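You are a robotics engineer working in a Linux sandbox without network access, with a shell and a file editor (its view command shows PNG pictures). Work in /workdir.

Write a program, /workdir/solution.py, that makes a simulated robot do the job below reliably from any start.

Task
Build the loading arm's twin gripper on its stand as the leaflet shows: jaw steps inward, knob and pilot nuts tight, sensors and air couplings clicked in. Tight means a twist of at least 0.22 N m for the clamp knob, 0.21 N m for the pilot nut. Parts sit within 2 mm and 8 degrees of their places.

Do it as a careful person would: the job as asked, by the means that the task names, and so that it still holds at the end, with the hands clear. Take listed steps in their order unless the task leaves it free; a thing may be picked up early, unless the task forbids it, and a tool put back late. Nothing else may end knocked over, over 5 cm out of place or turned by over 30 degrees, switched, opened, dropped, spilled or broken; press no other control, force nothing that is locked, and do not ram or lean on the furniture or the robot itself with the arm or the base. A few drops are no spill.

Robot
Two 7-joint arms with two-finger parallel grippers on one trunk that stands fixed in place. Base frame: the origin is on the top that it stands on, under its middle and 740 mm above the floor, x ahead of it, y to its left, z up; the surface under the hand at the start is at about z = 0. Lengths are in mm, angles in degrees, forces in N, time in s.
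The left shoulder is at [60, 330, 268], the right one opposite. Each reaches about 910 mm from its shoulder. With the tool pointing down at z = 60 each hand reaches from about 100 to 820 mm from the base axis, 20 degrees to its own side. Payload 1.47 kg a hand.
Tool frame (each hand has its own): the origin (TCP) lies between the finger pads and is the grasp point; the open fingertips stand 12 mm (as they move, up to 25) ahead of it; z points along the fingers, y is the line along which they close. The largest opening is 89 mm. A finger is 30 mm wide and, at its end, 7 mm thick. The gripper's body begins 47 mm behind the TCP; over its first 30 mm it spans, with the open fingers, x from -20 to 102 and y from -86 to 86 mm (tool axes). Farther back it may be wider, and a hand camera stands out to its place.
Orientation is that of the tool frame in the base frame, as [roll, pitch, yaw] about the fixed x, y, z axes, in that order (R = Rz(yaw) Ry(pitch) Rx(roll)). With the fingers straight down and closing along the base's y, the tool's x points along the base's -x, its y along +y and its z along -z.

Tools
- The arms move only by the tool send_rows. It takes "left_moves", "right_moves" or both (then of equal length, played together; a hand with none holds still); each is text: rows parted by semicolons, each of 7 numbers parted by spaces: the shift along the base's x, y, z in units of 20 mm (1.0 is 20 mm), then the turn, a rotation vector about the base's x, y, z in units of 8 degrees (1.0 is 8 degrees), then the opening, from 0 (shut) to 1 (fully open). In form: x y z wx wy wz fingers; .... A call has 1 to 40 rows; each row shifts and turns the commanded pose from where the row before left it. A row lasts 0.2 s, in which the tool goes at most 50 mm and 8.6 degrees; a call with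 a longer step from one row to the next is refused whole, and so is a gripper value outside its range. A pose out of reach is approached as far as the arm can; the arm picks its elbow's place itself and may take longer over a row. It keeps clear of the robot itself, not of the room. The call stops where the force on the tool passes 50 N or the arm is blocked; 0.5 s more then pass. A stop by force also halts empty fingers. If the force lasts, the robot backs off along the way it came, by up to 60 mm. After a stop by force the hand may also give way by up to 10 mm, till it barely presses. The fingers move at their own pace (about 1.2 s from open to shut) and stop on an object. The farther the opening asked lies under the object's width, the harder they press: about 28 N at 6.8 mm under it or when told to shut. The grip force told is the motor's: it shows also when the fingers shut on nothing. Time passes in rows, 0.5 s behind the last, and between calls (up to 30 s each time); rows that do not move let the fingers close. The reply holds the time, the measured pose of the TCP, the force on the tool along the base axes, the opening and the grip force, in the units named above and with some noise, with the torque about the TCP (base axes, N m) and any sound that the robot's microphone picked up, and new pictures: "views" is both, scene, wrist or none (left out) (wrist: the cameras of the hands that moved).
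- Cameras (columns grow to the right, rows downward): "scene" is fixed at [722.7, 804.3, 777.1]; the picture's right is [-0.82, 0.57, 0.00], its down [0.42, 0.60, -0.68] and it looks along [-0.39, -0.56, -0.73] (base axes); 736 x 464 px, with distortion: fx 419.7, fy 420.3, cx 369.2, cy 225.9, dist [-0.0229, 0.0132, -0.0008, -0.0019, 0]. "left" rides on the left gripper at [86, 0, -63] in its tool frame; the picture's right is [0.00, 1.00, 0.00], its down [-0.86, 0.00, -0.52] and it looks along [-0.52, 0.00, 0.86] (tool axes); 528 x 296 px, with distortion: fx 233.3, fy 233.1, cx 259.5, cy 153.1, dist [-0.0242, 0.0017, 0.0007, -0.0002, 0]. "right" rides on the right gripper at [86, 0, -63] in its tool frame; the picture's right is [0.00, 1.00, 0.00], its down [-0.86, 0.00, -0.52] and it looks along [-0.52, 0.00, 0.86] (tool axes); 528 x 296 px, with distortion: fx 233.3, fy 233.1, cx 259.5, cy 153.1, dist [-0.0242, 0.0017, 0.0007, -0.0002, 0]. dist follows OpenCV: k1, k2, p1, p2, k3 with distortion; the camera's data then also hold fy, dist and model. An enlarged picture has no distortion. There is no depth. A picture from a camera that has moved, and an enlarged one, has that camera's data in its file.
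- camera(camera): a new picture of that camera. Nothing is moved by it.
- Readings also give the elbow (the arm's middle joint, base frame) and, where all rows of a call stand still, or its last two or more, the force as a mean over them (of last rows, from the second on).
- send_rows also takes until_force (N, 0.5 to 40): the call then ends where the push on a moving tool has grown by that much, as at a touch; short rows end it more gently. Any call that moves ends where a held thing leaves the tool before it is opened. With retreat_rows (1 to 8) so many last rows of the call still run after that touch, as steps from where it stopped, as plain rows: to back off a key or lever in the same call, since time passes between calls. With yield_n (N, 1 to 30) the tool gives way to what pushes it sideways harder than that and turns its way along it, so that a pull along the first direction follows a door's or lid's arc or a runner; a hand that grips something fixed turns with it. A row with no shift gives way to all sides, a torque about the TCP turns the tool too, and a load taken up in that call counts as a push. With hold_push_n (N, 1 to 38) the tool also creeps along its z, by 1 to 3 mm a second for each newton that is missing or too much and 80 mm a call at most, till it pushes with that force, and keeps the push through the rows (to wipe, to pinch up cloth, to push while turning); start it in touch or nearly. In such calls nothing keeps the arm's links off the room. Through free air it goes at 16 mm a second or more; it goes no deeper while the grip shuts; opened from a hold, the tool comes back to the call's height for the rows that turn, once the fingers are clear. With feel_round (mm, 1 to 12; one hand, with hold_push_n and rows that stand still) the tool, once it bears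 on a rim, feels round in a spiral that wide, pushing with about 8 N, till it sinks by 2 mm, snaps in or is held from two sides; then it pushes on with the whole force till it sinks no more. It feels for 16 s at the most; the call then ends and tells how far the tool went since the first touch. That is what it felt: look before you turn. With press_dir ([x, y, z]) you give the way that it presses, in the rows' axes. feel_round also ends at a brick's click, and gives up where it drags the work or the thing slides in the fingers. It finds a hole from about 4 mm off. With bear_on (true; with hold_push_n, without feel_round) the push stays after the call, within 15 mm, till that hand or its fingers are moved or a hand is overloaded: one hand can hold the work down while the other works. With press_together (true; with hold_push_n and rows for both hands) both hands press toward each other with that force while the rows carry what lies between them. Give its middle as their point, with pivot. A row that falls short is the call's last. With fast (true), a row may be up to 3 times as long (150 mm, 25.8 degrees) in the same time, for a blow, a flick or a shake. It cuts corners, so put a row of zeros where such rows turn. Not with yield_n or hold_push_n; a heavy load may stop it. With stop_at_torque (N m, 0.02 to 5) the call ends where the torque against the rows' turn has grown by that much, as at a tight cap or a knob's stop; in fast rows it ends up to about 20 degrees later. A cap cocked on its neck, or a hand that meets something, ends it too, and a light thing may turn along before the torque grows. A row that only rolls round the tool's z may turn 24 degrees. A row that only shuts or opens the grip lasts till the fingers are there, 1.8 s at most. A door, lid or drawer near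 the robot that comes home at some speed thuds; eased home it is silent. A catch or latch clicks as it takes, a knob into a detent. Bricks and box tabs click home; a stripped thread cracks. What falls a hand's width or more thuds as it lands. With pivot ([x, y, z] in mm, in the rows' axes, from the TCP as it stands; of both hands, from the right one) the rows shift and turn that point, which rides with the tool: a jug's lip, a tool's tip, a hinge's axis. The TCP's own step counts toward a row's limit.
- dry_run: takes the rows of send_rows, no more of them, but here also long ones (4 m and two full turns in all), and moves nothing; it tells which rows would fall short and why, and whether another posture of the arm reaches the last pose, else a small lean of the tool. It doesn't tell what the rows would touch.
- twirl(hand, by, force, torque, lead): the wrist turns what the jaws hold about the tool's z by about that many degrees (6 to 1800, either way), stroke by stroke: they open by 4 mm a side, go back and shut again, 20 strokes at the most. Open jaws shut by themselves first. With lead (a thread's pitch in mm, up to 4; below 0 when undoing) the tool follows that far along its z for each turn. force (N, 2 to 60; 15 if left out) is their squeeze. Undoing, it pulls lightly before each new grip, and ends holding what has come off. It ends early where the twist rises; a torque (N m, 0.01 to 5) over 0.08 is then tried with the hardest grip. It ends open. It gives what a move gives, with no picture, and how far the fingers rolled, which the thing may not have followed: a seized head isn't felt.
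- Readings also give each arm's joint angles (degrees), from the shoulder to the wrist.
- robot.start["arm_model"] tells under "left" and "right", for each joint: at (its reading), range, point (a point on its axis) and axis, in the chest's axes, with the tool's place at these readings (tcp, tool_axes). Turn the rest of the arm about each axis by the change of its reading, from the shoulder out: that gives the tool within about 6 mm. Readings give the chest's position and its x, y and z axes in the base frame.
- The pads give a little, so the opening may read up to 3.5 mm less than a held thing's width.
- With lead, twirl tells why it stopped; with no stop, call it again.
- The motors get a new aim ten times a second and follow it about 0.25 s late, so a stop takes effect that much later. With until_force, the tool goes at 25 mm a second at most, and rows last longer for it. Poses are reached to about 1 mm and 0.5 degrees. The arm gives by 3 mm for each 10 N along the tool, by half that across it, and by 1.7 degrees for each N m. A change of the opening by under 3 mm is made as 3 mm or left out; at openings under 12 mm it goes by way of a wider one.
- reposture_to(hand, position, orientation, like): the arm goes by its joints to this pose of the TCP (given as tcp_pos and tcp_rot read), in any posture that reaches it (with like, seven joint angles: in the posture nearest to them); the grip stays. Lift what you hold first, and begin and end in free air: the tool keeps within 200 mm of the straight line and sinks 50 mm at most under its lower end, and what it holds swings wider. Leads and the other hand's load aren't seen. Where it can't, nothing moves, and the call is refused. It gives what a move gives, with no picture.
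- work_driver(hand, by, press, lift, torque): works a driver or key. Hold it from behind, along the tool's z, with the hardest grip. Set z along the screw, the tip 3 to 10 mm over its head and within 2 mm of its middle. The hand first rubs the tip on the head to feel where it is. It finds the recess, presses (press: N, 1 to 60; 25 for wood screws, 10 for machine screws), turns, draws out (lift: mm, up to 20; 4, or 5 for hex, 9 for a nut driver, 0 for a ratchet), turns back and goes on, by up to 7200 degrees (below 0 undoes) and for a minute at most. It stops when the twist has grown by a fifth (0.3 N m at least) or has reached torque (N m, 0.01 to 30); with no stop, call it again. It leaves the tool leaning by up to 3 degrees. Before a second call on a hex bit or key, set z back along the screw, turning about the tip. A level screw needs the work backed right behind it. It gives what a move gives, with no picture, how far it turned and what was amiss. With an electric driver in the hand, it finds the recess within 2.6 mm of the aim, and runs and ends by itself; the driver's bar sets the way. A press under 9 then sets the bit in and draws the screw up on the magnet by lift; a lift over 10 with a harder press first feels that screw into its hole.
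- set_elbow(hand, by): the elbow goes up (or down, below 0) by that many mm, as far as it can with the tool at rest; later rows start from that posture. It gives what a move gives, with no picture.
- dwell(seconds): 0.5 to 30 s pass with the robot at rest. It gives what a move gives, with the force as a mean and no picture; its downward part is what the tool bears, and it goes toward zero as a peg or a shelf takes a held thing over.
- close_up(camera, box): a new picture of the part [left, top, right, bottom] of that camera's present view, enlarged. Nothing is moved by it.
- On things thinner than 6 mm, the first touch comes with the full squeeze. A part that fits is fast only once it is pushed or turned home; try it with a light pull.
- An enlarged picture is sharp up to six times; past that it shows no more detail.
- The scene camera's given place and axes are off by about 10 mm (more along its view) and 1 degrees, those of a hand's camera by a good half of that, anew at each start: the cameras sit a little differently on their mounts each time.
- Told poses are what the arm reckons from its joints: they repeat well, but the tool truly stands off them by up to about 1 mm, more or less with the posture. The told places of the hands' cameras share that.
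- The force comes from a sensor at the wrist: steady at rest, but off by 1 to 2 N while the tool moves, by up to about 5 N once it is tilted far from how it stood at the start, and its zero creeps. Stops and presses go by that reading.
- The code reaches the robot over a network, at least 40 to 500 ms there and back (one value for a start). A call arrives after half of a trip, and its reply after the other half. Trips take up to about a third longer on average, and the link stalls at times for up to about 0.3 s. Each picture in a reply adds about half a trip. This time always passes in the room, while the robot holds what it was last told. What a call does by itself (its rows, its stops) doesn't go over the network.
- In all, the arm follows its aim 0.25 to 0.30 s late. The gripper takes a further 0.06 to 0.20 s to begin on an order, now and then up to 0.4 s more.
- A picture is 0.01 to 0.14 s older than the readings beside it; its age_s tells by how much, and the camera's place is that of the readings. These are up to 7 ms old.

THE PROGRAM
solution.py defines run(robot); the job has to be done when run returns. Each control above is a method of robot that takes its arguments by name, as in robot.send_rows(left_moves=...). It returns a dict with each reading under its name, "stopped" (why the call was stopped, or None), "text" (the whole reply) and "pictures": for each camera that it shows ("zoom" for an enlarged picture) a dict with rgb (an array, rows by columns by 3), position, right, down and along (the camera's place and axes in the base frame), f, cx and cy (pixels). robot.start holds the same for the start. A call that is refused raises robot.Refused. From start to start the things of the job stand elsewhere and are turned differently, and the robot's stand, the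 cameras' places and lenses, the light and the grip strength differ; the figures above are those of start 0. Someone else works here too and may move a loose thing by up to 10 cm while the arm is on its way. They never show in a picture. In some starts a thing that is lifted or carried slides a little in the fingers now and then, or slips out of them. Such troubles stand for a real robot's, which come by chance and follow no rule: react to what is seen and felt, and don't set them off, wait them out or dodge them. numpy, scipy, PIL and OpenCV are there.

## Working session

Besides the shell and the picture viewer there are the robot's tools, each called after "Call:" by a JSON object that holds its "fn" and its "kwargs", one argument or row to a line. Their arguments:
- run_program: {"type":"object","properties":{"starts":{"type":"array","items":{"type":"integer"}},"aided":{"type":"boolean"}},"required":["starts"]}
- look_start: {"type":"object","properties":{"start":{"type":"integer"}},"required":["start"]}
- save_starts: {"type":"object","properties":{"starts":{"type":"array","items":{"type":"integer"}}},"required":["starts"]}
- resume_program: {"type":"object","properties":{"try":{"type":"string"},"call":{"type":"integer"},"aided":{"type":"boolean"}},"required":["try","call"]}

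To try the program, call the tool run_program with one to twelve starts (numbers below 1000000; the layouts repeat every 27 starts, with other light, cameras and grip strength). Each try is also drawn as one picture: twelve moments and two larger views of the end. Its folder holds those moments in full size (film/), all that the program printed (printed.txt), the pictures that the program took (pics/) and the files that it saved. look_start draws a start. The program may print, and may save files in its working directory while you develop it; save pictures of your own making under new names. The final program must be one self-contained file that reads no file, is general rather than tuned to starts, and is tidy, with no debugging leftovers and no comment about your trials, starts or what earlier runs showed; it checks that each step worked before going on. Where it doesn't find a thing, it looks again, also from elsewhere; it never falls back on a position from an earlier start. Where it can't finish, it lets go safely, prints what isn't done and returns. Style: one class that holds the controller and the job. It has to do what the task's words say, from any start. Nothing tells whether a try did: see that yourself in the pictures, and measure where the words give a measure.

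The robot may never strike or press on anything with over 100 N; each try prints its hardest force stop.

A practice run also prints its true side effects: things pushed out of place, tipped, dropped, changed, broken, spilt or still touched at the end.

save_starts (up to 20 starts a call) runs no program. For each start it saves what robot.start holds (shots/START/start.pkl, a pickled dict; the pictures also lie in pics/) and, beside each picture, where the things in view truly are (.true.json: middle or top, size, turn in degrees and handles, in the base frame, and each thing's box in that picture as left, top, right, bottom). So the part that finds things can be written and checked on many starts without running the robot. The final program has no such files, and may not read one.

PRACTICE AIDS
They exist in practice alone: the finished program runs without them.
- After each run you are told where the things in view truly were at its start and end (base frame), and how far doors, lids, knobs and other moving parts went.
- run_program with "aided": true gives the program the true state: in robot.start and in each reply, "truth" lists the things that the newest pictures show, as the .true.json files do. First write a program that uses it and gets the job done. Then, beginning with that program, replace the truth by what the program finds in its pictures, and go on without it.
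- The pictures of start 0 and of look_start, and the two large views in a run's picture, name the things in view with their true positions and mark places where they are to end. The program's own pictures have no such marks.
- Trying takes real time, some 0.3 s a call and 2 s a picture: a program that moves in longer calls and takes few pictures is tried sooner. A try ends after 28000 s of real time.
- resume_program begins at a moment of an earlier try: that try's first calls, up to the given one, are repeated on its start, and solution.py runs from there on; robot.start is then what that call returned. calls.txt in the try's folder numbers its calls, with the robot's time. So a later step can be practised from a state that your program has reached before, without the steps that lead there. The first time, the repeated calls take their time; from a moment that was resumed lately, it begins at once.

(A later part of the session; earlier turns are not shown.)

```bash
cd /workdir; cat src/a_geometry.py src/b_models.py src/c_arm.py
```

```text
"""Builds the twin gripper on its stand, in the order of the leaflet.

Things are found by matching solid models against the hand cameras' pictures. Every move is
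checked against a model of the bench, and every step is checked by feel and by sight.
Lengths are in mm and angles in degrees; a pose is a 4 x 4 matrix.
"""
import functools
import itertools

import cv2
import numpy as np
from scipy.spatial.transform import Rotation

# ---------------------------------------------------------------- poses

UP = np.array([0.0, 0.0, 1.0])


def turn(vector):
    return cv2.Rodrigues(np.radians(np.asarray(vector, float)))[0]


def turn_vector(rotation):
    return np.degrees(Rotation.from_matrix(rotation).as_rotvec())


def frame(x=0.0, y=0.0, z=0.0, roll=0.0, pitch=0.0, yaw=0.0):
    (cr, cp, cy), (sr, sp, sy) = (f(np.radians([roll, pitch, yaw])) for f in (np.cos, np.sin))
    return np.array([[cy * cp, cy * sp * sr - sy * cr, cy * sp * cr + sy * sr, x],
                     [sy * cp, sy * sp * sr + cy * cr, sy * sp * cr - cy * sr, y],
                     [-sp, cp * sr, cp * cr, z],
                     [0.0, 0.0, 0.0, 1.0]])


def pose_of(position, rotation):
    pose = np.eye(4)
    pose[:3, :3], pose[:3, 3] = rotation, position
    return pose


def inverse(pose):
    return pose_of(-pose[:3, :3].T @ pose[:3, 3], pose[:3, :3].T)


def place(pose, points):
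    return np.asarray(points, float) @ pose[:3, :3].T + pose[:3, 3]


def nudged(pose, change):
    """The pose shifted by change[:3] and turned about its origin by change[3:], in outer axes."""
    return pose_of(pose[:3, 3] + change[:3], turn(change[3:6]) @ pose[:3, :3])


def raised(pose, height):
    return pose_of(pose[:3, 3] + height * UP, pose[:3, :3])


def gap(a, b):
    """The shift and the turn between two poses."""
    cosine = (np.trace(a[:3, :3].T @ b[:3, :3]) - 1) / 2
    return np.linalg.norm(a[:3, 3] - b[:3, 3]), np.degrees(np.arccos(np.clip(cosine, -1, 1)))


def tilt(pose):
    return np.degrees(np.arccos(np.clip(pose[2, 2], -1, 1)))


def heading(vector):
    return np.degrees(np.arctan2(vector[1], vector[0]))


def wrapped(angle):
    return (angle + 180) % 360 - 180


def unit(vector):
    return vector / (np.linalg.norm(vector, axis=-1, keepdims=True) + 1e-12)


def blend(start, end, share):
    return nudged(start, share * np.r_[end[:3, 3] - start[:3, 3], turn_vector(end[:3, :3] @ start[:3, :3].T)])


def line(start, end, stride=40.0, swing=8.0):
    """Poses on the straight way from start (left out) to end."""
    shift, angle = gap(start, end)
    count = max(1, int(np.ceil(max(shift / stride, angle / swing))))
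    return [blend(start, end, (i + 1) / count) for i in range(count)]


# ---------------------------------------------------------------- solids

def lathe(profile, colour, x=0.0, y=0.0, pose=None):
    """A turned solid given by (radius, height) pairs; without a colour it is a hole."""
    profile = np.array(profile, float)
    radius, low, high = profile[:, 0].max(), profile[0, 1], profile[-1, 1]
    ring = np.exp(1j * np.linspace(0, 2 * np.pi, 16, endpoint=False))
    corners = [(r * c.real, r * c.imag, z) for r, z in profile for c in ring]
    return dict(round=True, shape=profile, colour=colour, corners=np.array(corners),
                pose=frame(x, y) if pose is None else pose,
                low=np.array([-radius, -radius, low]), high=np.array([radius, radius, high]))


def prism(outline, low, high, colour, pose=None):
    """A solid raised from a convex, anticlockwise outline."""
    outline = np.array(outline, float)
    corners = np.array([(x, y, z) for z in (low, high) for x, y in outline])
    return dict(round=False, shape=outline, colour=colour, corners=corners,
                pose=frame() if pose is None else pose, low=corners.min(0), high=corners.max(0))


def block(x0, x1, y0, y1, low, high, colour, pose=None, corner=0.0):
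    outline = [(x0 + corner, y0), (x1 - corner, y0), (x1, y0 + corner), (x1, y1 - corner),
               (x1 - corner, y1), (x0 + corner, y1), (x0, y1 - corner), (x0, y0 + corner)]
    return prism(outline if corner else outline[::2], low, high, colour, pose)


def post(radius, low, high, colour, x=0.0, y=0.0, chamfer=0.0):
    top = [(radius, high - chamfer), (radius - chamfer, high)] if chamfer else [(radius, high)]
    return lathe([(radius, low)] + top, colour, x, y)


def hole(radius, low, high, x=0.0, y=0.0, chamfer=0.7):
    return post(radius, low, high, None, x, y) if not chamfer else lathe(
        [(radius, low), (radius, high - chamfer), (radius + chamfer, high)], None, x, y)


def bounds(solids, pose):
    """The bounding boxes and cylinders of solids, one row each: pose inverse, half size, round."""
    rows = [np.r_[inverse(pose @ s['pose'] @ frame(*(s['low'] + s['high']) / 2))[:3].ravel(),
                  (s['high'] - s['low']) / 2, s['round']] for s in solids if s['colour']]
    return np.array(rows).reshape(-1, 16)


def in_bounds_axes(boxes, points):
    maps = boxes[:, :12].reshape(-1, 3, 4)
    return points @ maps[:, :, :3].transpose(0, 2, 1) + maps[:, None, :, 3]


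def distances(boxes, points):
    """The signed distance from each bounding shape (rows) to each point (columns)."""
    local = np.abs(in_bounds_axes(boxes, points))
    rounds = boxes[:, 15] > 0
    local[rounds, :, 0] = np.hypot(local[rounds, :, 0], local[rounds, :, 1])
    local[rounds, :, 1] = -1e3
    local -= boxes[:, None, 12:15]
    return np.linalg.norm(np.maximum(local, 0), axis=2) + np.minimum(local.max(2), 0)


def hidden_by(boxes, points, eye):
    """Which points have one of the bounding shapes between them and the eye."""
    if not len(boxes) or not len(points):
        return np.zeros(len(points), bool)
    start = in_bounds_axes(boxes, points)
    way = in_bounds_axes(boxes, eye[None]) - start + 1e-9
    half = boxes[:, None, 12:15]
    ends = np.stack([(-half - start) / way, (half - start) / way])
    enter, leave = ends.min(0).max(2), ends.max(0).min(2)
    a, b = (way[..., :2] ** 2).sum(2), (start[..., :2] * way[..., :2]).sum(2)
    root = np.sqrt(np.maximum(b * b - a * ((start[..., :2] ** 2).sum(2) - half[..., 0] ** 2), 0))
    rounds = boxes[:, 15:] > 0
    enter = np.where(rounds, np.maximum(enter, (-b - root) / a), enter)
    leave = np.where(rounds, np.minimum(leave, (-b + root) / a), leave)
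    return (np.minimum(leave, 1) - np.maximum(enter, 0) > 0.006).any(0)


def within(solids, points, skin=0.15):
    """Which points lie in the material of a model; holes count after the solids before them."""
    full = np.zeros(len(points), bool)
    for solid in solids:
        margin = skin if solid['colour'] else -skin
        local = place(inverse(solid['pose']), points)
        near = np.flatnonzero(((local > solid['low'] + margin)
                               & (local < solid['high'] - margin)).all(1))
        local, shape = local[near], solid['shape']
        if solid['round']:
            hit = np.hypot(*local[:, :2].T) < np.interp(local[:, 2], *shape.T[::-1]) - margin
        else:
            inward = unit(np.roll(shape, -1, 0) - shape)[:, ::-1] * [-1, 1]
            hit = (local[:, :2] @ inward.T - (shape * inward).sum(1) > margin).all(1)
        full[near[hit]] = bool(solid['colour'])
    return full


def edge_points(solids, eye, spacing):
    """Points on the edges and outlines of a model that the eye sees, and their directions."""
    points, directions = [], []
    for solid in solids:
        shape, lines, arcs = solid['shape'], [], []
        if solid['round']:
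            x, y, z = place(inverse(solid['pose']), eye)
            for radius, height in shape:
                count = max(10, int(2 * np.pi * radius / spacing))
                ring = np.exp(2j * np.pi * np.arange(count) / count)
                arcs.append(np.c_[radius * ring.real, radius * ring.imag, np.full(count, height),
                                  -ring.imag, ring.real, np.zeros(count)])
            for (r0, z0), (r1, z1) in zip(shape, shape[1:]):
                cosine = (r0 + (r1 - r0) * (z - z0) / (z1 - z0)) / (np.hypot(x, y) + 1e-9)
                if solid['colour'] and abs(cosine) < 1:
                    for angle in np.arctan2(y, x) + np.arccos(cosine) * np.array([1, -1]):
                        c, s = np.cos(angle), np.sin(angle)
                        lines.append((r0 * c, r0 * s, z0, r1 * c, r1 * s, z1))
        else:
            low, high = solid['low'][2], solid['high'][2]
            sides = unit(np.roll(shape, -1, 0) - shape)
            for a, b, bend in zip(shape, np.roll(shape, -1, 0), (sides * np.roll(sides, 1, 0)).sum(1)):
                lines += [(*a, low, *b, low), (*a, high, *b, high)] + [(*a, low, *a, high)] * int(bend < 0.8)
        if lines:
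            start, way = np.hsplit(np.array(lines), 2)
            way = way - start
            counts = np.round(np.linalg.norm(way, axis=1) / spacing).astype(int)
            index = np.repeat(np.arange(len(lines)), counts)
            share = (np.arange(len(index)) - (np.cumsum(counts) - counts)[index] + 0.5) / counts[index]
            arcs.append(np.c_[start[index] + share[:, None] * way[index], unit(way[index])])
        found = np.vstack(arcs)
        points.append(place(solid['pose'], found[:, :3]))
        directions.append(found[:, 3:] @ solid['pose'][:3, :3].T)
    points, directions = np.vstack(points), np.vstack(directions)
    for steps in (np.array([0.4, 0.9, 1.6, 2.6]), np.r_[4:20:2.0, 20:64:4.0]):
        rays = points[:, None] + steps[:, None] * unit(eye - points)[:, None]
        seen = ~within(solids, rays.reshape(-1, 3)).reshape(-1, len(steps)).any(1)
        points, directions = points[seen], directions[seen]
    return points, directions


# ---------------------------------------------------------------- the things of the job

BAR_SEAT = 28.0             # heights over the bench, on the stand
BAR_TOP = 40.0
RODS = (-85.0, 85.0)
SLOTS = (90.0, 210.0, 330.0)
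SOCKET_X, SOCKET_Y = 146.0, 15.0
RACK_TOP = 15.5
RACK_HOLES = {'sensor': (-60.0, -20.0), 'coupling': (20.0, 60.0)}


def polar(radius, angle):
    return radius * np.cos(np.radians(angle)), radius * np.sin(np.radians(angle))


def stand_model():
    solids = [block(-149.6, 149.6, -47.7, 47.7, 0, 10, 'green'), post(30, 10, 27.4, 'blue'),
              post(4, 28, 56, 'grey', chamfer=1), block(-120.3, -29.9, -45.8, -34.4, 10, 10.1, 'white'),
              post(4, 28, 39, 'grey', -36, chamfer=1), post(3, 28, 39, 'grey', 36, chamfer=1)]
    for side in (frame(), frame(yaw=180)):
        solids += [block(29, 140, -8, 8, 10, 27.7, 'green', side),
                   block(106.2, 129.8, -23.8, 23.8, 10, 27.7, 'green', side)]
    return solids


def bar_model():
    solids = [block(-161.8, 161.8, -28.9, 28.9, 0, 11.9, 'blue', corner=5),
              hole(4.3, 0, 11.9), hole(4.2, 0, 11.9, -36), hole(3.2, 0, 11.9, 36)]
    for rod in RODS:
        solids.append(post(4, 11.9, 85.8, 'grey', rod, chamfer=1))
        solids += [post(2.7, 11.9, 17.4, 'grey', rod + x, y, 0.8) for x, y in (polar(20, a) for a in SLOTS)]
    for x in (-SOCKET_X, SOCKET_X):
        solids += [post(9.6, 11.9, 12, 'yellow', x, SOCKET_Y), hole(5.25, 0, 12, x, SOCKET_Y),
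                   post(9.6, 11.9, 12, 'white', x, -SOCKET_Y), hole(3.75, 0, 12, x, -SOCKET_Y)]
    return solids


def body_model():
    solids = [lathe([(29, 0), (29, 12), (29, 25.4)], 'grey')]
    land = [polar(29, a) for a in np.linspace(-47, 47, 14)] + [polar(13.2, 30.5), polar(13.2, -30.5)]
    for angle in SLOTS:
        solids += [prism(land, 25.4, 35.6, 'grey', frame(yaw=angle + 60)),
                   block(27.5, 34, -5.8, 5.8, 17.6, 25.4, 'grey', frame(yaw=angle)),
                   post(2.45, 25.4, 33.6, 'grey', *polar(18.55, angle), 0.8)]
    return solids + [hole(11, 12, 25.4, chamfer=0), hole(4.4, 0, 12)]


def rack_model():
    holes = [hole(radius, 3, RACK_TOP, x, chamfer=0.5)
             for kind, radius in (('sensor', 5.2), ('coupling', 3.65)) for x in RACK_HOLES[kind]]
    return [block(-85, 85, -18, 18, 0, RACK_TOP, 'white', corner=4)] + holes


MODELS = {
    'stand': stand_model(),
    'rack': rack_model(),
    'rest': [block(-110, -90, -38, 38, 0, 12, 'wood'), block(90, 110, -38, 38, 0, 12, 'wood'),
             block(-90, 90, -8, 8, 0, 6, 'wood')],
    'bar': bar_model(),
    'knob': [post(10, 0, 10, 'black'), post(17.6, 10, 32, 'black', chamfer=1), hole(4.3, 0, 32, chamfer=1.2)],
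    'body': body_model(),
    'piston': [lathe([(9.8, 0), (10.4, 0.6), (10.4, 21.6), (9.8, 22.2)], 'yellow'),
               post(7.9, 22.2, 44.9, 'yellow', chamfer=0.7), hole(4.4, 0, 44.9)],
    'jaw': [block(-13, 12.9, -5.9, 5.9, 0, 9.6, 'black'), block(0.2, 12.9, -5.9, 5.9, 9.6, 17.8, 'black'),
            block(7.4, 12.9, -5.9, 5.9, 17.8, 28.8, 'black'), hole(2.75, 0, 9.6, -6.6, chamfer=0.6)],
    'cover': [post(24, 0, 4.6, 'red', chamfer=0.75), post(13, 4.6, 23.8, 'red', chamfer=0.75),
              hole(8.3, 0, 23.8)],
    'nut': [lathe([(12.5, 0), (14, 1.5), (14, 20.5), (12.5, 22)], 'grey'), hole(4.3, 0, 22, chamfer=1.5)],
    'coupling': [lathe([(2.7, 0), (3.4, 0.8), (3.4, 10)], 'yellow'), post(8, 10, 15, 'yellow'),
                 post(6.5, 15, 34, 'white'), post(7, 34, 38, 'blue', chamfer=0.8)],
    'sensor': [lathe([(4.1, 0), (4.9, 0.8), (4.9, 9.9)], 'grey'), post(8, 9.9, 13.9, 'grey'),
               post(6.5, 13.9, 35.9, 'yellow'), post(6.5, 35.9, 43.7, 'black', chamfer=1.5)],
}

# How many of each loose part there are, and the ways (roll, pitch) in which it can lie, the usual one first.
COUNTS = {'knob': 1, 'body': 2, 'piston': 2, 'jaw': 6, 'cover': 2, 'nut': 2, 'coupling': 2, 'sensor': 2}
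RESTING = {
    'bar': [(0, 0)],
    'knob': [(0, 0), (0, 180), (0, 90)],
    'body': [(0, 0), (0, 180), (90, 0)],
    'piston': [(0, 0), (0, 90), (0, 180)],
    'jaw': [(0, 0), (90, 0), (-90, 0), (0, 90), (0, -136.7)],
    'cover': [(0, 0), (0, 180), (0, 120)],
    'nut': [(0, 0), (0, 90)],
    'coupling': [(0, 93.5), (0, 180)],
    'sensor': [(0, 93), (0, 180)],
}
CORNERS = {kind: np.vstack([place(solid['pose'], solid['corners']) for solid in solids if solid['colour']])
           for kind, solids in MODELS.items()}
MIDDLES = {kind: np.array([0, 0, corners[:, 2].max() / 2]) for kind, corners in CORNERS.items()}


def rested(kind, rotation, spot):
    """The pose of a thing with that rotation whose middle is over a spot, and which touches the spot's level."""
    middle = rotation @ MIDDLES[kind]
    return pose_of([spot[0] - middle[0], spot[1] - middle[1], spot[2] - (CORNERS[kind] @ rotation[2]).min()], rotation)


def period(kind, roll, pitch):
    """The turn on the bench after which a part that lies that way looks the same."""
    return 360 if kind in ('bar', 'jaw') or (roll + pitch) % 180 else 120 if kind == 'body' else 1


@functools.lru_cache(maxsize=None)
def filling(kind):
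    """Points that fill a part's material evenly."""
    axes = (np.arange(low + 1, high, 4) for low, high in zip(CORNERS[kind].min(0), CORNERS[kind].max(0)))
    points = np.array(list(itertools.product(*axes)))
    return points[within(MODELS[kind], points)]


@functools.lru_cache(maxsize=None)
def attitudes(kind):
    """The rotations in which a loose part is sought."""
    return [frame(0, 0, 0, *way, yaw)[:3, :3] for way in RESTING[kind] for yaw in range(0, period(kind, *way), 15)]


def thing_at(kind, pose):
    return dict(kind=kind, pose=pose, boxes=bounds(MODELS[kind], pose))


def lies_as_usual(kind, pose):
    return frame(0, 0, 0, *RESTING[kind][0])[2, :3] @ pose[2, :3] > 0.95


# The leaflet's face with its printed frames, and the room that it takes on its easel, from the middle of its foot.
FACE = frame(roll=60)
LEAFLET = ([block(-215, 215, 0, 305, -4, 0, 'white', FACE), block(58, 196, 29, 70, 0, 0.1, 'blue', FACE)]
           + [block(x, x + 103, y, y + 89, 0, 0.1, 'white', FACE) for x in (-206, -103, 0, 103) for y in (98, 187)]
           + [block(x0, x1, 9, 98, 0, 0.1, 'white', FACE) for x0, x1 in ((-206, -103), (-103, 51.5), (51.5, 206))])
EASEL = [block(-219, 219, 0, 312, -10, 2, 'white', FACE), block(-217, 217, 0, 190, 0, 3, 'white'),
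         block(-110, 110, 55, 200, 0, 90, 'white'), block(-110, 110, 110, 200, 0, 190, 'white')]
WALL = [block(-1500, 1500, 452, 700, -50, 1500, 'white')]       # in the stand's frame
# ---------------------------------------------------------------- the robot

HANDS = ('left', 'right')
SHOULDERS = {'left': np.array([60.0, 330.0, 268.0]), 'right': np.array([60.0, -330.0, 268.0])}
UPPER_ARM, FOREARM = np.hypot(52.5, 293.0), np.hypot(77.5, 342.5)
WRIST_OFFSET, HAND_LENGTH = 76.0, 247.0
FULL_OPENING = 89.0
DOWNWARD = frame(roll=180)
CAMERA_MOUNT = frame(86, 0, -63, pitch=-31.1) @ frame(yaw=90)
TRUNK = [post(56, 0, 70, 'grey'), block(-250, 64, -32, 32, 65, 140, 'black'),
         block(-400, -40, -40, 40, 100, 500, 'black')]


def other(hand):
    return HANDS[hand == 'left']


def posture(hand, pose):
    """Joint angles, elbow and wrist for a tool pose with the elbow up; None if out of easy reach."""
    shoulder, along = SHOULDERS[hand], pose[:3, 2]
    offset = (pose[:3, 3] - shoulder) * [1, 1, 0]
    for _ in range(6):
        offset = unit(offset - along * (offset @ along))
        wrist = pose[:3, 3] - HAND_LENGTH * along - WRIST_OFFSET * offset - shoulder
        span = np.linalg.norm(wrist)
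        reach = np.clip(span, 140, UPPER_ARM + FOREARM - 8)
        outward = unit(wrist * [1, 1, 0])
        slope = np.arctan2(wrist @ outward, wrist[2])
        upper = slope - np.arccos((UPPER_ARM ** 2 + reach ** 2 - FOREARM ** 2) / (2 * UPPER_ARM * reach))
        lower = slope + np.arccos((FOREARM ** 2 + reach ** 2 - UPPER_ARM ** 2) / (2 * FOREARM * reach))
        lower += np.arctan2(77.5, 342.5)
        forearm = np.sin(lower) * outward + np.cos(lower) * UP
        offset = offset + unit(forearm - along * (forearm @ along))
    offset = unit(offset)
    if span != reach or wrist @ outward < 70:
        return None
    hinge, across = unit(np.cross(forearm, along)), np.cross(UP, outward)
    sense = 1 if hand == 'right' else -1
    lift = upper - np.arctan2(52.5, 293.0)
    joints = np.degrees([sense * np.arctan2(outward[1], outward[0]), lift, 0, lower - lift,
                         sense * np.arctan2(np.cross(across, hinge) @ forearm, across @ hinge),
                         np.arccos(forearm @ along),
                         sense * np.arctan2(np.cross(offset, pose[:3, 0]) @ along, offset @ pose[:3, 0])])
    if (np.abs(joints) > [165, 105, 1, 178, 110, 165, 163]).any() or joints[5] < 12:
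        return None
    return joints, shoulder + UPPER_ARM * (np.sin(upper) * outward + np.cos(upper) * UP), shoulder + wrist


def arm_terms(hand, pose, wrist_angle):
    """A tool pose as bearing, radius, height, lean and roll, all relative to the arm's base."""
    offset = pose[:3, 3] - SHOULDERS[hand] * [1, 1, 0]
    bearing = heading(offset)
    relative = turn([0, 0, -bearing]) @ pose[:3, :3] @ DOWNWARD[:3, :3]
    lean = unit(np.cross(UP, relative[:, 2])) * tilt(relative)
    roll = heading((turn(-lean) @ relative)[:, 0])
    expected = wrist_angle * (1 if hand == 'left' else -1)
    return np.array([bearing, np.hypot(*offset[:2]), offset[2], *lean[:2], expected + wrapped(roll - expected)])


def arm_pose(hand, terms):
    bearing, radius, height, lean_x, lean_y, roll = terms
    return (frame(*SHOULDERS[hand][:2], yaw=bearing) @ pose_of([radius, 0, height], turn([lean_x, lean_y, 0]))
            @ frame(yaw=roll) @ DOWNWARD)


def fingertip(opening):
    """How far the fingertips stand ahead of the tool's origin."""
    return np.sqrt(55.0 ** 2 - (opening / 2 - 9) ** 2) - 30.0


def finger_solids(opening):
    """Pads, plates and backings of both fingers as the hand's camera sees them."""
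    tip, inner = fingertip(opening) - 2, opening / 2
    return [solid for side in (frame(), frame(yaw=180)) for solid in (
        block(-14.6, 14.6, inner, inner + 2.4, tip - 36.8, tip - 0.3, 'black', side),
        block(-14.6, 14.6, inner + 2.4, inner + 7.5, tip - 37.8, tip, 'black', side),
        block(-8.7, 8.7, inner + 7.5, inner + 13.3, tip - 40, tip - 10.5, 'black', side))]


def knuckle_solids(opening):
    tip, inner = fingertip(opening), opening / 2
    return [block(-15, 15, inner - 2, inner + 24, tip - 70, tip - 39, 'black', side)
            for side in (frame(), frame(yaw=180))]


@functools.lru_cache(maxsize=None)
def hand_balls(opening):
    """The hand as balls (x, y, z, radius) in the tool's frame."""
    tip, inner = fingertip(opening), opening / 2
    knuckle = np.interp(opening, [13, 36, 62, 89], [52, 62, 72, 80]), np.interp(opening, [13, 89], [-46, -72])
    balls = []
    for side in (-1, 1):
        balls += [(x, side * (inner + y), tip - z, 1) for x in np.linspace(-14, 14, 6)
                  for y in (1, 6) for z in (1, 7, 14, 22, 30, 38)]
        balls += [(x, side * (inner + 9), tip - z, 3.5) for x in (-6, 0, 6) for z in (13, 20, 28, 36)]
        balls += [(x, side * (inner + 8), tip - 47, 8) for x in (-8, 8)]
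        balls += [(0, side * (inner + 8 + s * (knuckle[0] - inner - 8)), tip - 47 + s * (knuckle[1] - tip + 47), 8)
                  for s in (0.33, 0.67, 1)]
    balls += [(x, y, -58, 11) for x in (-10, 10) for y in np.linspace(-42, 42, 8)]
    balls += [(0, y, z, r) for z, r in ((-80, 28), (-110, 33), (-140, 38)) for y in (-24, 0, 24)]
    balls += [(-42, y, z, 17) for y in (-8, 8) for z in (-95, -110)]
    balls += [(92, 0, -79, 23), (70, 0, -100, 10), (52, 0, -112, 10), (0, 0, -175, 56), (0, 0, -230, 55)]
    return np.array(balls, float)


def arm_balls(hand, elbow, wrist):
    shoulder = SHOULDERS[hand]
    return np.array([(*(shoulder + elbow) / 2, 75), (*elbow, 75), (*(2 * elbow + wrist) / 3, 70),
                     (*(elbow + 2 * wrist) / 3, 65), (*wrist, 65)])


def arm_base(hand):
    x, y = SHOULDERS[hand][:2]
    return [post(64, 0, 12, 'white', x, y), post(47, 12, 340, 'white', x, y),
            block(x - 95, x - 40, y - 30, y + 30, 20, 65, 'white')]


# The room round each arm's base that the robot keeps the hands out of.
KEEP_OUT = {hand: bounds([post(63, 0, 115, 'white', x + 15, y), post(74, 115, 345, 'white', x, y)]
                         + arm_base(hand), frame()) for hand, (x, y, _) in SHOULDERS.items()}


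def rows(start, poses, opening):
    """The text of the rows that lead from start through poses."""
    steps = [np.r_[(b[:3, 3] - a[:3, 3]) / 20, turn_vector(b[:3, :3] @ a[:3, :3].T) / 8, opening / FULL_OPENING]
             for a, b in zip([start] + poses, poses)]
    return ';'.join(' '.join(f'{value:.5f}' for value in step) for step in steps)


def sweep(hand, start, end):
    """Poses on the way between two sets of arm terms, a row apart."""
    poses = [arm_pose(hand, start + (end - start) * i / 4) for i in range(5)]
    shift, angle = 4 * np.max([gap(a, b) for a, b in zip(poses, poses[1:])], axis=0)
    count = int(np.ceil(max(shift / 42, (angle + abs(end[0] - start[0]) / 3) / 7.5) - 0.01))
    return [arm_pose(hand, start + (end - start) * (i + 1) / count) for i in range(count)]


def clearance(hand, pose, balls, boxes):
    """The least gap between the arm, with balls on its tool, and bounding shapes; below 0 out of reach."""
    near = np.vstack([boxes[distances(boxes, pose[None, :3, 3])[:, 0] < 330], KEEP_OUT[hand]])
    room, found = (distances(near, place(pose, balls[:, :3])) - balls[:, 3]).min(), posture(hand, pose)
    if found is None:
        return min(room, -1.0)
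    links = arm_balls(hand, *found[1:])
    return min(room, (distances(boxes, links[:, :3]) - links[:, 3]).min())


def detours(first, last):
    """Corners, in arm terms, of ways between two poses: the plain and low ways first, then random ones."""
    def over(end, height):
        return np.r_[end[:2], max(end[2], height), end[3:]]

    yield [first, last]
    low, high = sorted([first[2], last[2]])
    for height in (low, high, high + 30, high + 70, high + 120, high + 200):
        for widest, upright in ((900, 1), (600, 1), (480, 0), (360, 0), (250, 0)):
            tops = [over(end, min(height, end[2] + widest / 4)) for end in (first, last)]
            inner = [np.r_[end[0], np.clip(end[1], 240, widest), max(end[2], height), upright * end[3:5], end[5]]
                     for end in (first, last)]
            yield [first, tops[0], *inner, tops[1], last]
    random = np.random.default_rng(0)
    for _ in range(250):
        inner = first + np.sort(random.random((2, 6)), axis=0) * (last - first)
        inner[:, 1:3] = random.uniform([220, 100], [600, 380], (2, 2))
        ends = np.array([first, last])
        ends[:, :2] += random.uniform(-1, 1, (2, 2)) * [9, 70] * random.integers(2, size=(2, 1))
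        ends[:, 2] += random.uniform(0, 80, 2)
        yield [first, ends[0], *inner, ends[1], last]


def routes(hand, start, wrist_angle, goal, balls, boxes):
    """Free ways from start to goal, as poses a row apart; first those with room to spare."""
    rooms = [clearance(hand, pose, balls, boxes) for pose in (start, goal)]
    if rooms[1] < 0:
        return

    def free(pose):
        wanted = min(room - 1 + 0.15 * max(gap(pose, end)[0] - 40, 0) for room, end in zip(rooms, (start, goal)))
        return clearance(hand, pose, balls, boxes) >= min(margin, wanted)

    first, last = arm_terms(hand, start, wrist_angle), arm_terms(hand, goal, posture(hand, goal)[0][6])
    for margin, corners in itertools.product((14, 6), detours(first, last)):
        if all(free(arm_pose(hand, corner)) for corner in corners[1:-1]):
            legs = [leg for leg in (sweep(hand, a, b) for a, b in zip(corners, corners[1:])) if leg]
            poses = [pose for leg in legs for pose in leg]
            halves = (blend(a, b, 0.5) for a, b in zip([start] + poses, poses))
            if all(map(free, poses[::3])) and all(map(free, poses)) and all(map(free, halves)):
                yield [pose for leg in legs for pose in leg + leg[-1:]] or [goal]


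def vantage(point, yaw, lean, distance):
    """The tool's pose from which its camera sees a point; a lean lifts the camera's side."""
    rotation = (frame(yaw=yaw, pitch=-lean) @ DOWNWARD)[:3, :3]
    return pose_of(point - rotation @ place(CAMERA_MOUNT, distance * unit(np.array([0, -0.18, 1]))), rotation)
```

```bash
cd /workdir; cat src/d_vision.py src/e_detect.py
```

```text
# ---------------------------------------------------------------- seeing

def pixels(view, points):
    """Where points, given in the camera's frame, show in its picture."""
    depth = np.maximum(points[..., 2:], 1.0)
    return view['centre'] + view['f'] * points[..., :2] / depth


def camera_pose(picture):
    axes = np.c_[picture['right'], picture['down'], picture['along']]
    return pose_of(picture['position'], Rotation.from_matrix(axes).as_matrix())


def view_of(picture, pose, fingers):
    """A picture made ready for matching, with its camera's pose and the shapes in front of it."""
    raw = picture['rgb'].astype(np.float32)
    image = cv2.GaussianBlur(raw, (0, 0), 0.9)
    return dict(image=image, grain=1.0 + np.median(np.abs(raw - image)), f=picture['f'],
                centre=np.array([picture['cx'], picture['cy']]), pose=pose, fingers=fingers)


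def on_plane(view, spots, height):
    """The points at a height over the bench that pixels show."""
    flat = (np.asarray(spots) - view['centre']) / view['f']
    rays = flat @ view['pose'][:3, :2].T + view['pose'][:3, 2]
    return view['pose'][:3, 3] + rays * (height - view['pose'][2, 3]) / np.minimum(rays[..., 2:], -1e-3)


def nearest_edges(view, spots, normals, reach):
    """For each spot the way along its normal to the likeliest edge, and how clear that edge is."""
    steps = np.arange(-reach - 1, reach + 1.01, 0.5)
    grid = (spots[:, None] + steps[:, None] * normals[:, None]).astype(np.float32)
    profile = cv2.remap(view['image'], grid[..., 0], grid[..., 1], cv2.INTER_LINEAR,
                        borderMode=cv2.BORDER_REPLICATE)
    slope = np.linalg.norm(profile[:, 2:] - profile[:, :-2], axis=2)
    before, peak, after, steps = slope[:, :-2], slope[:, 1:-1], slope[:, 2:], steps[2:-2]
    contrast = (peak / (0.05 * profile[:, 2:-2].mean(2) + view['grain'])) ** 2
    clarity = np.where((peak >= before) & (peak > after), contrast / (contrast + 1), 0)
    best = np.arange(len(spots)), np.argmax(clarity * np.exp(-1.5 * (steps / reach) ** 2), 1)
    bend = np.minimum(before[best] - 2 * peak[best] + after[best], -1e-6)
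    return steps[best[1]] + np.clip(0.25 * (before[best] - after[best]) / bend, -0.5, 0.5), clarity[best]


def seen_edges(view, solids, pose, camera, blockers):
    """The edge points of a model that show in a view, with their directions, in the model's frame."""
    to_camera = inverse(camera) @ pose
    size = max(np.max(s['high'] - s['low']) for s in solids)
    spacing = np.clip(4 * np.linalg.norm(to_camera[:3, 3]) / view['f'], max(1.0, size / 120), 3.0)
    points, directions = edge_points(solids, inverse(to_camera)[:3, 3], spacing)
    local = place(to_camera, points)
    spots = pixels(view, local)
    keep = (local[:, 2] > 20) & (spots > 3).all(1) & (spots < np.array(view['image'].shape[1::-1]) - 4).all(1)
    keep &= np.abs((unit(local) * (directions @ to_camera[:3, :3].T)).sum(1)) < 0.97
    keep[keep] = ~hidden_by(blockers, place(pose, points[keep]), camera[:3, 3])
    return points[keep], directions[keep]


def level_edges(view, solids, pose, blockers):
    """How many mm of a model's edges are found that run across a picture, and so tell its height."""
    points, directions = seen_edges(view, solids, pose, view['pose'], blockers)
    if len(points) < 12:
        return 0.0
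    to_camera = inverse(view['pose']) @ pose
    spots, scale = pixels(view, place(to_camera, points)), view['f'] / np.median(place(to_camera, points)[:, 2])
    steps = 10 * (pixels(view, place(to_camera, points + 0.1 * directions)) - spots) / scale
    miss, clarity = nearest_edges(view, spots, unit(steps)[:, ::-1] * [-1, 1], max(2.0, 0.7 * scale))
    found = clarity * np.exp(-(miss / max(1.3, 0.4 * scale)) ** 2)
    return (found - 0.1) @ (steps[:, 0] * unit(steps)[:, 0])


def fit_edges(sights, spread, reaches):
    """Finds the unknowns that lay models' edges on the pictures' edges.

    A sight is (view, solids, blockers, poses), where poses(unknowns) gives the model's and the
    camera's pose. The unknowns start at zero and are expected within spread; reaches lists, round
    by round, how far from the model an edge is sought. Returns the unknowns and, for each sight,
    the share of its edge points that lie on a clear edge.
    """
    spread = np.asarray(spread, float)
    free, unknowns = np.flatnonzero(spread > 0), np.zeros(len(spread))
    edges, shares = {}, np.zeros(len(sights))
    for round_, reach in enumerate(reaches):
        slopes, misses = [np.diag(3 / spread[free])], [-3 * unknowns[free] / spread[free]]
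        for i, (view, solids, blockers, poses) in enumerate(sights):
            pose, camera = poses(unknowns)
            if round_ % 4 == 0:
                edges[i] = seen_edges(view, solids, pose, camera, blockers)
            points, directions = edges[i]
            if len(points) < 12:
                shares[i] = 0
                continue
            local = place(inverse(camera) @ pose, points)
            spots = pixels(view, local)
            tangents = unit(pixels(view, place(inverse(camera) @ pose, points + 0.1 * directions)) - spots)
            normals = tangents[:, ::-1] * [-1, 1]
            scale = view['f'] / np.median(local[:, 2])
            window = max(2.0, reach * scale)
            miss, clarity = nearest_edges(view, spots, normals, window)
            weight = np.sqrt(clarity / (1 + (miss / (0.35 * window)) ** 2))
            slope = np.empty((len(points), len(free)))
            for column, j in enumerate(free):
                pose, camera = poses(unknowns + 0.01 * (np.arange(len(spread)) == j))
                moved = pixels(view, place(inverse(camera) @ pose, points))
                slope[:, column] = ((moved - spots) * normals).sum(1) / 0.01
            slopes.append(slope * weight[:, None])
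            misses.append(miss * weight)
            shares[i] = np.mean(clarity * np.exp(-(miss / max(1.3, 0.4 * scale)) ** 2))
        if len(free):
            unknowns[free] += np.linalg.lstsq(np.vstack(slopes), np.concatenate(misses), rcond=None)[0]
    return unknowns, shares


def fit_pose(views, solids, pose, spread, reaches, blockers=None):
    """A model's pose fitted to views, and the share of its edges that are found."""
    sights = [(view, solids, view['fingers'] if blockers is None else np.vstack([view['fingers'], blockers]),
               lambda change, view=view: (nudged(pose, change), view['pose'])) for view in views]
    change, shares = fit_edges(sights, spread, reaches)
    return nudged(pose, change), shares.mean()


# ---------------------------------------------------------------- finding things

COLOURS = ('black', 'grey', 'white', 'yellow', 'red', 'blue', 'green', 'wood')
EDGE_TURNS = 8
BORDER = 150
NOTHING = np.zeros((0, 16))


def ramp(value, low, high):
    return np.clip((value - low) / (high - low), 0, 1)


def blurred(image, sigma):
    return cv2.GaussianBlur(image, (0, 0), sigma)


def colours_in(image, likely):
    """How much each pixel differs from the bench, and how well it suits each of the colours."""
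    red, green, blue = np.log(image + 6).transpose(2, 0, 1)
    tone = np.dstack([(red + green + blue) / 3, blurred(red - green, 0.8), blurred(green - blue, 0.8)])
    plain = (np.abs(tone[..., 1] - 0.05) < 0.15) & (np.abs(tone[..., 2] - 0.1) < 0.2)
    sample = tone[plain & likely] if (plain & likely).sum() > 300 else tone.reshape(-1, 3)
    bench = np.median(sample[sample[:, 0] > np.percentile(sample[:, 0], 75) - 0.4], axis=0)
    small, local = tone[::3, ::3] - bench, np.zeros(3, np.float32)
    for limits, sigma in (((0.5, 0.04, 0.045), 9), ((0.2, 0.025, 0.03), 5), ((0.12, 0.02, 0.025), 4)):
        bare = np.float32(np.exp(-(((small - local) / limits) ** 4).sum(2, keepdims=True)))
        local = np.float32((blurred(small * bare, sigma) + 0.01 * local) / (blurred(bare, sigma)[..., None] + 0.01))
    light, warm, sand = (tone - bench - cv2.resize(local, tone.shape[1::-1])).transpose(2, 0, 1)
    odd = np.maximum.reduce([ramp(-light, 0.18, 0.42), ramp(light, 0.08, 0.2), ramp(-warm - sand, 0.025, 0.065),
                             ramp(np.hypot(warm, sand), 0.08, 0.16)])
    hues = {'yellow': ramp(sand, 0.2, 0.5) * ramp(sand - warm, 0.1, 0.3),
            'red': ramp(warm, 0.2, 0.5) * ramp(warm - sand, 0.1, 0.3),
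            'blue': ramp(-warm - sand, 0.35, 0.6) * ramp(-sand, 0.12, 0.3),
            'green': ramp(-warm, 0.1, 0.22) * ramp(sand - warm, 0.05, 0.2),
            'wood': ramp(np.minimum(warm, sand), 0.08, 0.18) * ramp(np.abs(sand - warm), 0.3, 0.2)}
    dull = odd * (1 - np.maximum.reduce(list(hues.values())))
    hues.update(black=dull * ramp(-light, 0.25, 0.75), grey=dull * ramp(light, -1.25, -0.7),
                white=dull * ramp(light, -0.45, -0.05))
    return odd, hues


def edge_maps(image, grain):
    """How clear an edge each pixel shows, for each direction of the edge's normal."""
    dx, dy = (cv2.Sobel(image, -1, *order, ksize=1) for order in ((1, 0), (0, 1)))
    xx, yy, xy = (dx * dx).sum(2), (dy * dy).sum(2), (dx * dy).sum(2)
    contrast = (xx + yy) / (0.1 * image.mean(2) + 2 * grain) ** 2
    angle = np.arange(EDGE_TURNS)[:, None, None] * 2 * np.pi / EDGE_TURNS
    agreement = (np.cos(angle) * (xx - yy) + np.sin(angle) * 2 * xy) / (xx + yy + 1e-6)
    return contrast / (contrast + 1) * np.maximum(agreement, 0) ** 2


def with_colours(view, point=None, boxes=NOTHING):
    """A copy of a view at about a pixel per mm at a point, or at the bench, with maps of its colours."""
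    if point is None:
        point = on_plane(view, np.array(view['image'].shape[1::-1]) / 2, 0)
    shrink = min(1.0, 1.3 * np.linalg.norm(point - view['pose'][:3, 3]) / view['f'])
    image = cv2.resize(view['image'], None, fx=shrink, fy=shrink, interpolation=cv2.INTER_AREA)
    view = dict(view, image=image, f=view['f'] * shrink, centre=(view['centre'] + 0.5) * shrink - 0.5, full=view)
    grid = np.dstack(np.meshgrid(*(np.arange(4, size, 8) for size in image.shape[1::-1])))
    likely = ~hidden_by(np.vstack([boxes, view['fingers']]), on_plane(view, grid.reshape(-1, 2), 0), view['pose'][:3, 3])
    likely = cv2.resize(np.uint8(likely.reshape(grid.shape[:2])), image.shape[1::-1]) > 0
    view['odd'], view['hues'] = colours_in(image, likely)
    return view


def with_evidence(view, point=None, boxes=NOTHING):
    """A view with its colours and with maps of what speaks for each colour and each direction of edge."""
    view = with_colours(view, point, boxes)
    maps = [1.3 * view['hues'][colour] + 0.7 * view['odd'] - 1 for colour in COLOURS]
    maps = np.array([*maps, *(edge_maps(view['image'], view['grain']) - 0.3)], np.float16)
    return dict(view, maps=np.pad(maps, ((0, 0), (BORDER, BORDER), (BORDER, BORDER))))


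def painted(view, solids, pose, stride=1):
    """The pixels that a model covers in a view, and the numbers of their colours."""
    to_camera = inverse(view['pose']) @ pose
    level = inverse(to_camera)[2, 3]
    solids = sorted((s for s in solids if s['colour']), key=lambda s: -abs(level - (s['low'][2] + s['high'][2]) / 2))
    clouds = [np.clip(pixels(view, place(to_camera @ s['pose'], s['corners'])), -900, 1500) / stride for s in solids]
    origin = np.floor(np.vstack(clouds).min(0))
    labels = np.zeros(np.int32(np.vstack(clouds).max(0) - origin + 2)[::-1] * 2, np.uint8)
    for solid, cloud in zip(solids, clouds):
        cv2.fillConvexPoly(labels, cv2.convexHull(np.int32((cloud - origin) * 16)),
                           COLOURS.index(solid['colour']) + 1, shift=3)
    y, x = np.nonzero(labels[::2, ::2])
    return np.int32(np.c_[x, y] + origin) * stride, labels[2 * y, 2 * x].astype(int) - 1


def in_picture(view, spots, margin=0):
    return ((spots >= margin) & (spots < np.array(view['image'].shape[1::-1]) - margin)).all(-1)


def edge_layers(view, to_camera, points, directions):
    """The numbers of the maps that hold the evidence for a model's edge points."""
    dx, dy = (pixels(view, place(to_camera, points + 0.1 * directions)) - pixels(view, place(to_camera, points))).T
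    return len(COLOURS) + np.int32(np.round((np.arctan2(dy, dx) / np.pi + 0.5) * EDGE_TURNS)) % EDGE_TURNS


def best_shift(view, solids, pose, reach, with_edges, blockers=NOTHING):
    """The evidence for a model, in mm squared, and the shift in pixels at which it is greatest."""
    scale = view['f'] / np.linalg.norm(pose[:3, 3] - view['pose'][:3, 3])
    stride = 2 if len(solids) < 14 and solids[0]['high'][0] < 20 else 3
    spots, layers = painted(view, solids, pose, stride)
    weights = np.full(len(spots), (stride / scale) ** 2)
    if with_edges:
        to_camera = inverse(view['pose']) @ pose
        points, directions = seen_edges(view, solids, pose, view['pose'], blockers)
        spots = np.vstack([spots, np.int32(np.round(pixels(view, place(to_camera, points))))])
        layers = np.r_[layers, edge_layers(view, to_camera, points, directions)]
        weights = np.r_[weights, np.full(len(points), 12.0)]
    keep = in_picture(view, spots, -20)
    steps = np.arange(0, min(reach * scale, BORDER - 22) + 1, 1 if with_edges else 2).astype(int)
    shifts = np.dstack(np.meshgrid(*[np.r_[-steps[:0:-1], steps]] * 2)).reshape(-1, 2)
    _, height, width = view['maps'].shape
    starts = (layers[keep] * height + spots[keep, 1] + BORDER) * width + spots[keep, 0] + BORDER
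    evidence = np.concatenate([np.float32(weights[keep]) @ view['maps'].take(starts[:, None] + batch)
                               for batch in np.array_split(shifts @ [1, width], len(shifts) // 500 + 1)])
    return evidence.max(), shifts[evidence.argmax()]


def slid(view, kind, pose, reach, with_edges):
    """The greatest evidence for a thing that may lie up to reach from a pose, and its pose there."""
    evidence, shift = best_shift(view, MODELS[kind], pose, reach, with_edges, view['fingers'])
    middle = place(pose, MIDDLES[kind])
    moved = on_plane(view, pixels(view, place(inverse(view['pose']), middle)) + shift, middle[2])
    return evidence, pose_of(pose[:3, 3] + moved - middle, pose[:3, :3])


def shown_share(view, kind, pose, boxes):
    """How much of a thing's outline lies in the picture with nothing in front of it."""
    points = place(pose, MIDDLES[kind] + 0.85 * (CORNERS[kind][::3] - MIDDLES[kind]))
    local = place(inverse(view['pose']), points)
    shown = in_picture(view, pixels(view, local), 2) & (local[:, 2] > 20)
    return np.mean(shown & ~hidden_by(np.vstack([view['fingers'], boxes]), points, view['pose'][:3, 3]))


def examined(view, kind, pose, boxes):
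    """A loose part fitted to a view from a pose near its own, with how well it suits."""
    pose, edges = fit_pose([view['full']], MODELS[kind], pose, [3, 3, 0, 0, 0, 10], [2.5, 2, 1.5, 1.2, 1, 0.7], boxes)
    spots, layers = painted(view, MODELS[kind], pose)
    keep = in_picture(view, spots)
    colour = view['maps'][layers[keep], spots[keep, 1] + BORDER, spots[keep, 0] + BORDER].sum(dtype=float)
    colour /= max(keep.sum(), 1)
    evidence = best_shift(view, MODELS[kind], pose, 0, True, view['fingers'])[0]
    return dict(thing_at(kind, pose), edges=edges, colour=colour, shown=shown_share(view, kind, pose, boxes),
                evidence=evidence * edges ** 0.5 * (1 if lies_as_usual(kind, pose) else 0.85),
                range=np.linalg.norm(pose[:3, 3] - view['pose'][:3, 3]))


def convincing(thing, expected=False):
    """Whether a fit shows a real part; where one is expected, it may be as pale as the bench."""
    colour = thing['colour'] + 0.4 * expected
    return thing['edges'] > 0.33 and colour > 0.3 and thing['edges'] + colour / 2 > 0.7


def part_at(view, pixel, kinds, boxes, level=0.0):
    """The loose part that explains the picture round a pixel best, or None."""
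    spot = np.r_[on_plane(view, pixel, level + 12)[:2], level]
    rough = []
    for kind in kinds:
        reach = 30 if kind == 'body' else 16
        tries = [(*slid(view, kind, rested(kind, rotation, spot), reach, False), kind) for rotation in attitudes(kind)]
        tries.sort(key=lambda entry: -entry[0])
        rough += tries[:8] + [entry for entry in tries[8:] if lies_as_usual(kind, entry[1])][:8]
    most = max(entry[0] for entry in rough)
    closer = [(*slid(view, kind, pose, 5, True), kind) for evidence, pose, kind in rough if evidence > 0.3 * most]
    closer.sort(key=lambda entry: -entry[0] * (1 if lies_as_usual(entry[2], entry[1]) else 0.85))
    found = [examined(view, kind, pose, boxes) for _, pose, kind in closer[:5]]
    found = [thing for thing in found if convincing(thing) and not overlaps(thing, boxes)]
    return max(found, key=lambda thing: thing['evidence'], default=None)


def overlaps(thing, boxes):
    return (distances(boxes, place(thing['pose'], filling(thing['kind']))) < 0).any(0).mean() > 0.15


def kinds_at(view, pixel, scale):
    """The kinds of part that the colours round a pixel leave possible."""
    x, y = np.int32(pixel)
    reach = int(14 * scale)
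    area = {colour: hue[max(y - reach, 0):y + reach, max(x - reach, 0):x + reach].sum() / scale ** 2
            for colour, hue in view['hues'].items()}
    needs = {'cover': area['red'] > 120, 'piston': area['yellow'] > 120, 'sensor': area['yellow'] > 50,
             'coupling': area['yellow'] > 15 and area['white'] + area['blue'] > 10,
             'jaw': area['black'] > 70, 'knob': area['black'] > 250,
             'nut': area['grey'] > 150, 'body': area['grey'] > 300}
    return [kind for kind, possible in needs.items() if possible]


def parts_in(view, boxes, known, on_bench):
    """The loose parts in a view besides those that are known; on_bench tells where parts can lie."""
    eye, hues = view['pose'][:3, 3], view['hues']
    left = np.float32(view['odd'] * (1 - np.maximum.reduce([hues['blue'], hues['green'], hues['wood']])))
    scale = view['f'] / np.linalg.norm(on_plane(view, np.array(left.shape[::-1]) / 2, 10) - eye)
    grown = np.vstack([boxes, view['fingers']]) + np.r_[np.zeros(12), 2.5, 2.5, 2.5, 0]
    found = []

    def explain(thing):
        spots = painted(view, MODELS[thing['kind']], thing['pose'])[0]
        mask = np.zeros(left.shape, np.uint8)
        mask[tuple(spots[in_picture(view, spots)].T[::-1])] = 1
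        left[cv2.dilate(mask, np.ones((5, 5))) > 0] = 0

    for thing in known:
        explain(thing)
    y, x = np.nonzero(left[::3, ::3] > 0.2)
    points = on_plane(view, 3 * np.c_[x, y], 1)
    covered = np.zeros(left[::3, ::3].shape, np.uint8)
    covered[y, x] = hidden_by(grown, points, eye) | ~on_bench(points)
    left[np.kron(covered, np.ones((3, 3), bool))[:left.shape[0], :left.shape[1]] > 0] = 0
    surround = blurred(np.float32(view['odd']), 30 * scale)
    for _ in range(24):
        bulk = blurred(left, 4 * scale) * (surround < 0.85)
        y, x = np.unravel_index(bulk.argmax(), bulk.shape)
        if bulk[y, x] < 0.42:
            break
        others = np.vstack([boxes] + [thing['boxes'] for thing in known + found])
        kinds = kinds_at(view, (x, y), scale)
        thing = part_at(view, (x, y), kinds, others) if kinds else None
        if thing:
            found.append(thing)
            explain(thing)
        cv2.circle(left, (int(x), int(y)), int((6 if thing else 14) * scale), 0, -1)
    return found


def rough_poses(views, kind, colour, boxes=NOTHING):
    """The places where a big thing's footprint covers much of its colour in plan, the best first."""
    cell, solids = 5.0, [solid for solid in MODELS[kind] if solid['colour'] == colour]
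    x, y = np.meshgrid(np.arange(-100, 1000, cell), np.arange(-800, 800, cell), indexing='ij')
    plan = np.stack([x, y, np.full(x.shape, solids[0]['high'][2])], -1)
    total, count = np.zeros(x.shape, np.float32), np.zeros(x.shape, np.float32)
    for view in (with_colours(view, boxes=boxes) for view in views):
        local = place(inverse(view['pose']), plan)
        spots = np.float32(pixels(view, local))
        hue = cv2.remap(np.float32(view['hues'][colour]), spots[..., 0], spots[..., 1], cv2.INTER_LINEAR)
        shown = in_picture(view, spots) & (local[..., 2] > 20)
        marked = shown & (hue > 0.2)
        shown[marked] = ~hidden_by(np.vstack([boxes, view['fingers']]), plan[marked], view['pose'][:3, 3])
        total, count = total + hue * shown, count + shown
    steps, yaws = np.arange(-38, 39) * cell, np.arange(-180, 0, 3.0)
    patch = np.stack([*np.meshgrid(steps, steps, indexing='ij'), np.full((77, 77), 3.0)], -1).reshape(-1, 3)
    scores = []
    for yaw in yaws:
        away = distances(bounds(solids, frame(yaw=yaw)), patch).min(0).reshape(77, 77)
        mask = np.float32((away <= 0) - 0.6 * ((away > 4) & (away < 24))) / (away <= 0).sum()
        scores.append(cv2.filter2D(total / np.maximum(count, 1), -1, np.float32(mask), borderType=cv2.BORDER_CONSTANT))
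    scores, poses = np.array(scores), []
    while len(poses) < 3 and scores.max() > 0.3:
        k, i, j = np.unravel_index(scores.argmax(), scores.shape)
        poses.append(frame(x[i, j], y[i, j], yaw=yaws[k]))
        scores[:, np.hypot(x - x[i, j], y - y[i, j]) < 120] = 0
    return poses


def big_thing(views, kind, poses, reach, boxes=NOTHING):
    """A big thing fitted to the views that show most of it, from the best of some rough poses; or None."""
    shares = [shown_share(view, kind, poses[0], boxes) for view in views]
    views = [with_evidence(views[i], poses[0][:3, 3], boxes) for i in np.argsort(shares)[::-1][:3] if shares[i] > 0.45]
    if not views:
        return None
    free = [4, 4, 4, 8, 8, 3] if kind == 'bar' else [4, 4, 0, 0, 0, 3]
    found = []
    for _, pose in sorted((slid(views[0], kind, pose, reach, True) for pose in poses), key=lambda e: -e[0])[:3]:
        pose, edges = fit_pose([view['full'] for view in views], MODELS[kind], pose, free,
                               [4, 3, 3, 2, 2, 1.5, 1, 1], boxes)
        evidence = sum(best_shift(view, MODELS[kind], pose, 0, True, view['fingers'])[0] for view in views)
        found.append(dict(thing_at(kind, pose), edges=edges, evidence=evidence))
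    best = max(found, key=lambda thing: thing['evidence'])
    return best if best['edges'] > 0.3 and best['evidence'] > 0 else None


def lies_about(kind, pose):
    """The poses to try for a big thing whose footprint is roughly known."""
    lies = [(12, 0), (0, 0), (9.5, 18), (9.5, -18)] if kind == 'bar' else [(0, 0)]
    return [pose @ frame(yaw=flip + turned) @ frame(z=height, roll=roll)
            for flip in (0, 180) for turned in (0, -2.5, 2.5) for height, roll in lies]


def leaflet_in(view, stand):
    """The leaflet's pose: where, behind the stand, its outline and its frames lie on most edges of a view."""
    points, directions = edge_points(LEAFLET, np.array([0, -500, 600.0]), 20)
    shifts = np.array(list(itertools.product(np.arange(-130, 131, 3.0), np.arange(150, 301, 3.0), [0])))
    maps, best = np.array([blurred(np.float32(layer), 1.0) for layer in view['maps']]), (-np.inf, None)
    for yaw in np.arange(-21, 21.1, 1.5):
        to_camera, turned = inverse(view['pose']) @ stand, frame(yaw=yaw)
        layers = edge_layers(view, to_camera @ frame(y=230) @ turned, points, directions)
        spots = pixels(view, place(to_camera, place(turned, points) + shifts[:, None]))
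        x, y = np.clip(np.int32(spots + BORDER + 0.5), 0, np.array(maps.shape[:0:-1]) - 1).transpose(2, 0, 1)
        evidence = np.maximum(maps[layers, y, x], 0).mean(1)
        if evidence.max() > best[0]:
            best = evidence.max(), stand @ frame(*shifts[evidence.argmax()]) @ turned
    return best[1]


def in_sight(tool, points, farthest, boxes):
    """Which points a hand's camera sees well from a pose: over the fingers, near enough and from above."""
    camera = tool @ CAMERA_MOUNT
    local = place(inverse(camera), points)
    (across, down), ranges = (local[:, :2] / np.maximum(local[:, 2:], 1)).T, np.linalg.norm(local, axis=1)
    seen = (np.abs(across) < 1.02) & (down > -0.56) & (down < 0.1) & (ranges < min(farthest, camera[2, 3] / 0.6))
    seen[seen] = ~hidden_by(boxes, points[seen], camera[:3, 3])
    return seen


def rough_mount(view):
    """The place of a hand's camera on the tool, from where the open fingers show in its picture."""
    view, best = with_evidence(view, view['tool'][:3, 3]), (-np.inf, None)
    for depth in range(-21, 22, 3):
        mount = CAMERA_MOUNT @ frame(z=depth)
        evidence, shift = best_shift(dict(view, pose=view['tool'] @ mount), finger_solids(view['opening']),
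                                     view['tool'], 24, True)
        if evidence > best[0]:
            best = evidence, mount @ frame(*(-shift * inverse(mount)[2, 3] / view['f']))
    return best[1]


def calibrated(mount, finger_views, stand_views, stand):
    """A camera's mount and the stand's pose fitted together, and the share of edges found."""
    def camera(view, change):
        return view['tool'] @ mount @ nudged(frame(), change[:6])

    sights = [(view, finger_solids(view['opening']), NOTHING, lambda c, view=view: (view['tool'], camera(view, c)))
              for view in finger_views]
    sights += [(view, MODELS['stand'], view['fingers'], lambda c, view=view: (nudged(stand, c[6:]), camera(view, c)))
               for view in stand_views]
    change, shares = fit_edges(sights, [4, 4, 4, 0.6, 0.6, 0.6, 5, 5, 0.4, 0, 0, 2], [3, 2.5, 2, 1.5, 1.5, 1, 1, 0.7])
    return mount @ nudged(frame(), change[:6]), nudged(stand, change[6:]), np.median(shares)
```

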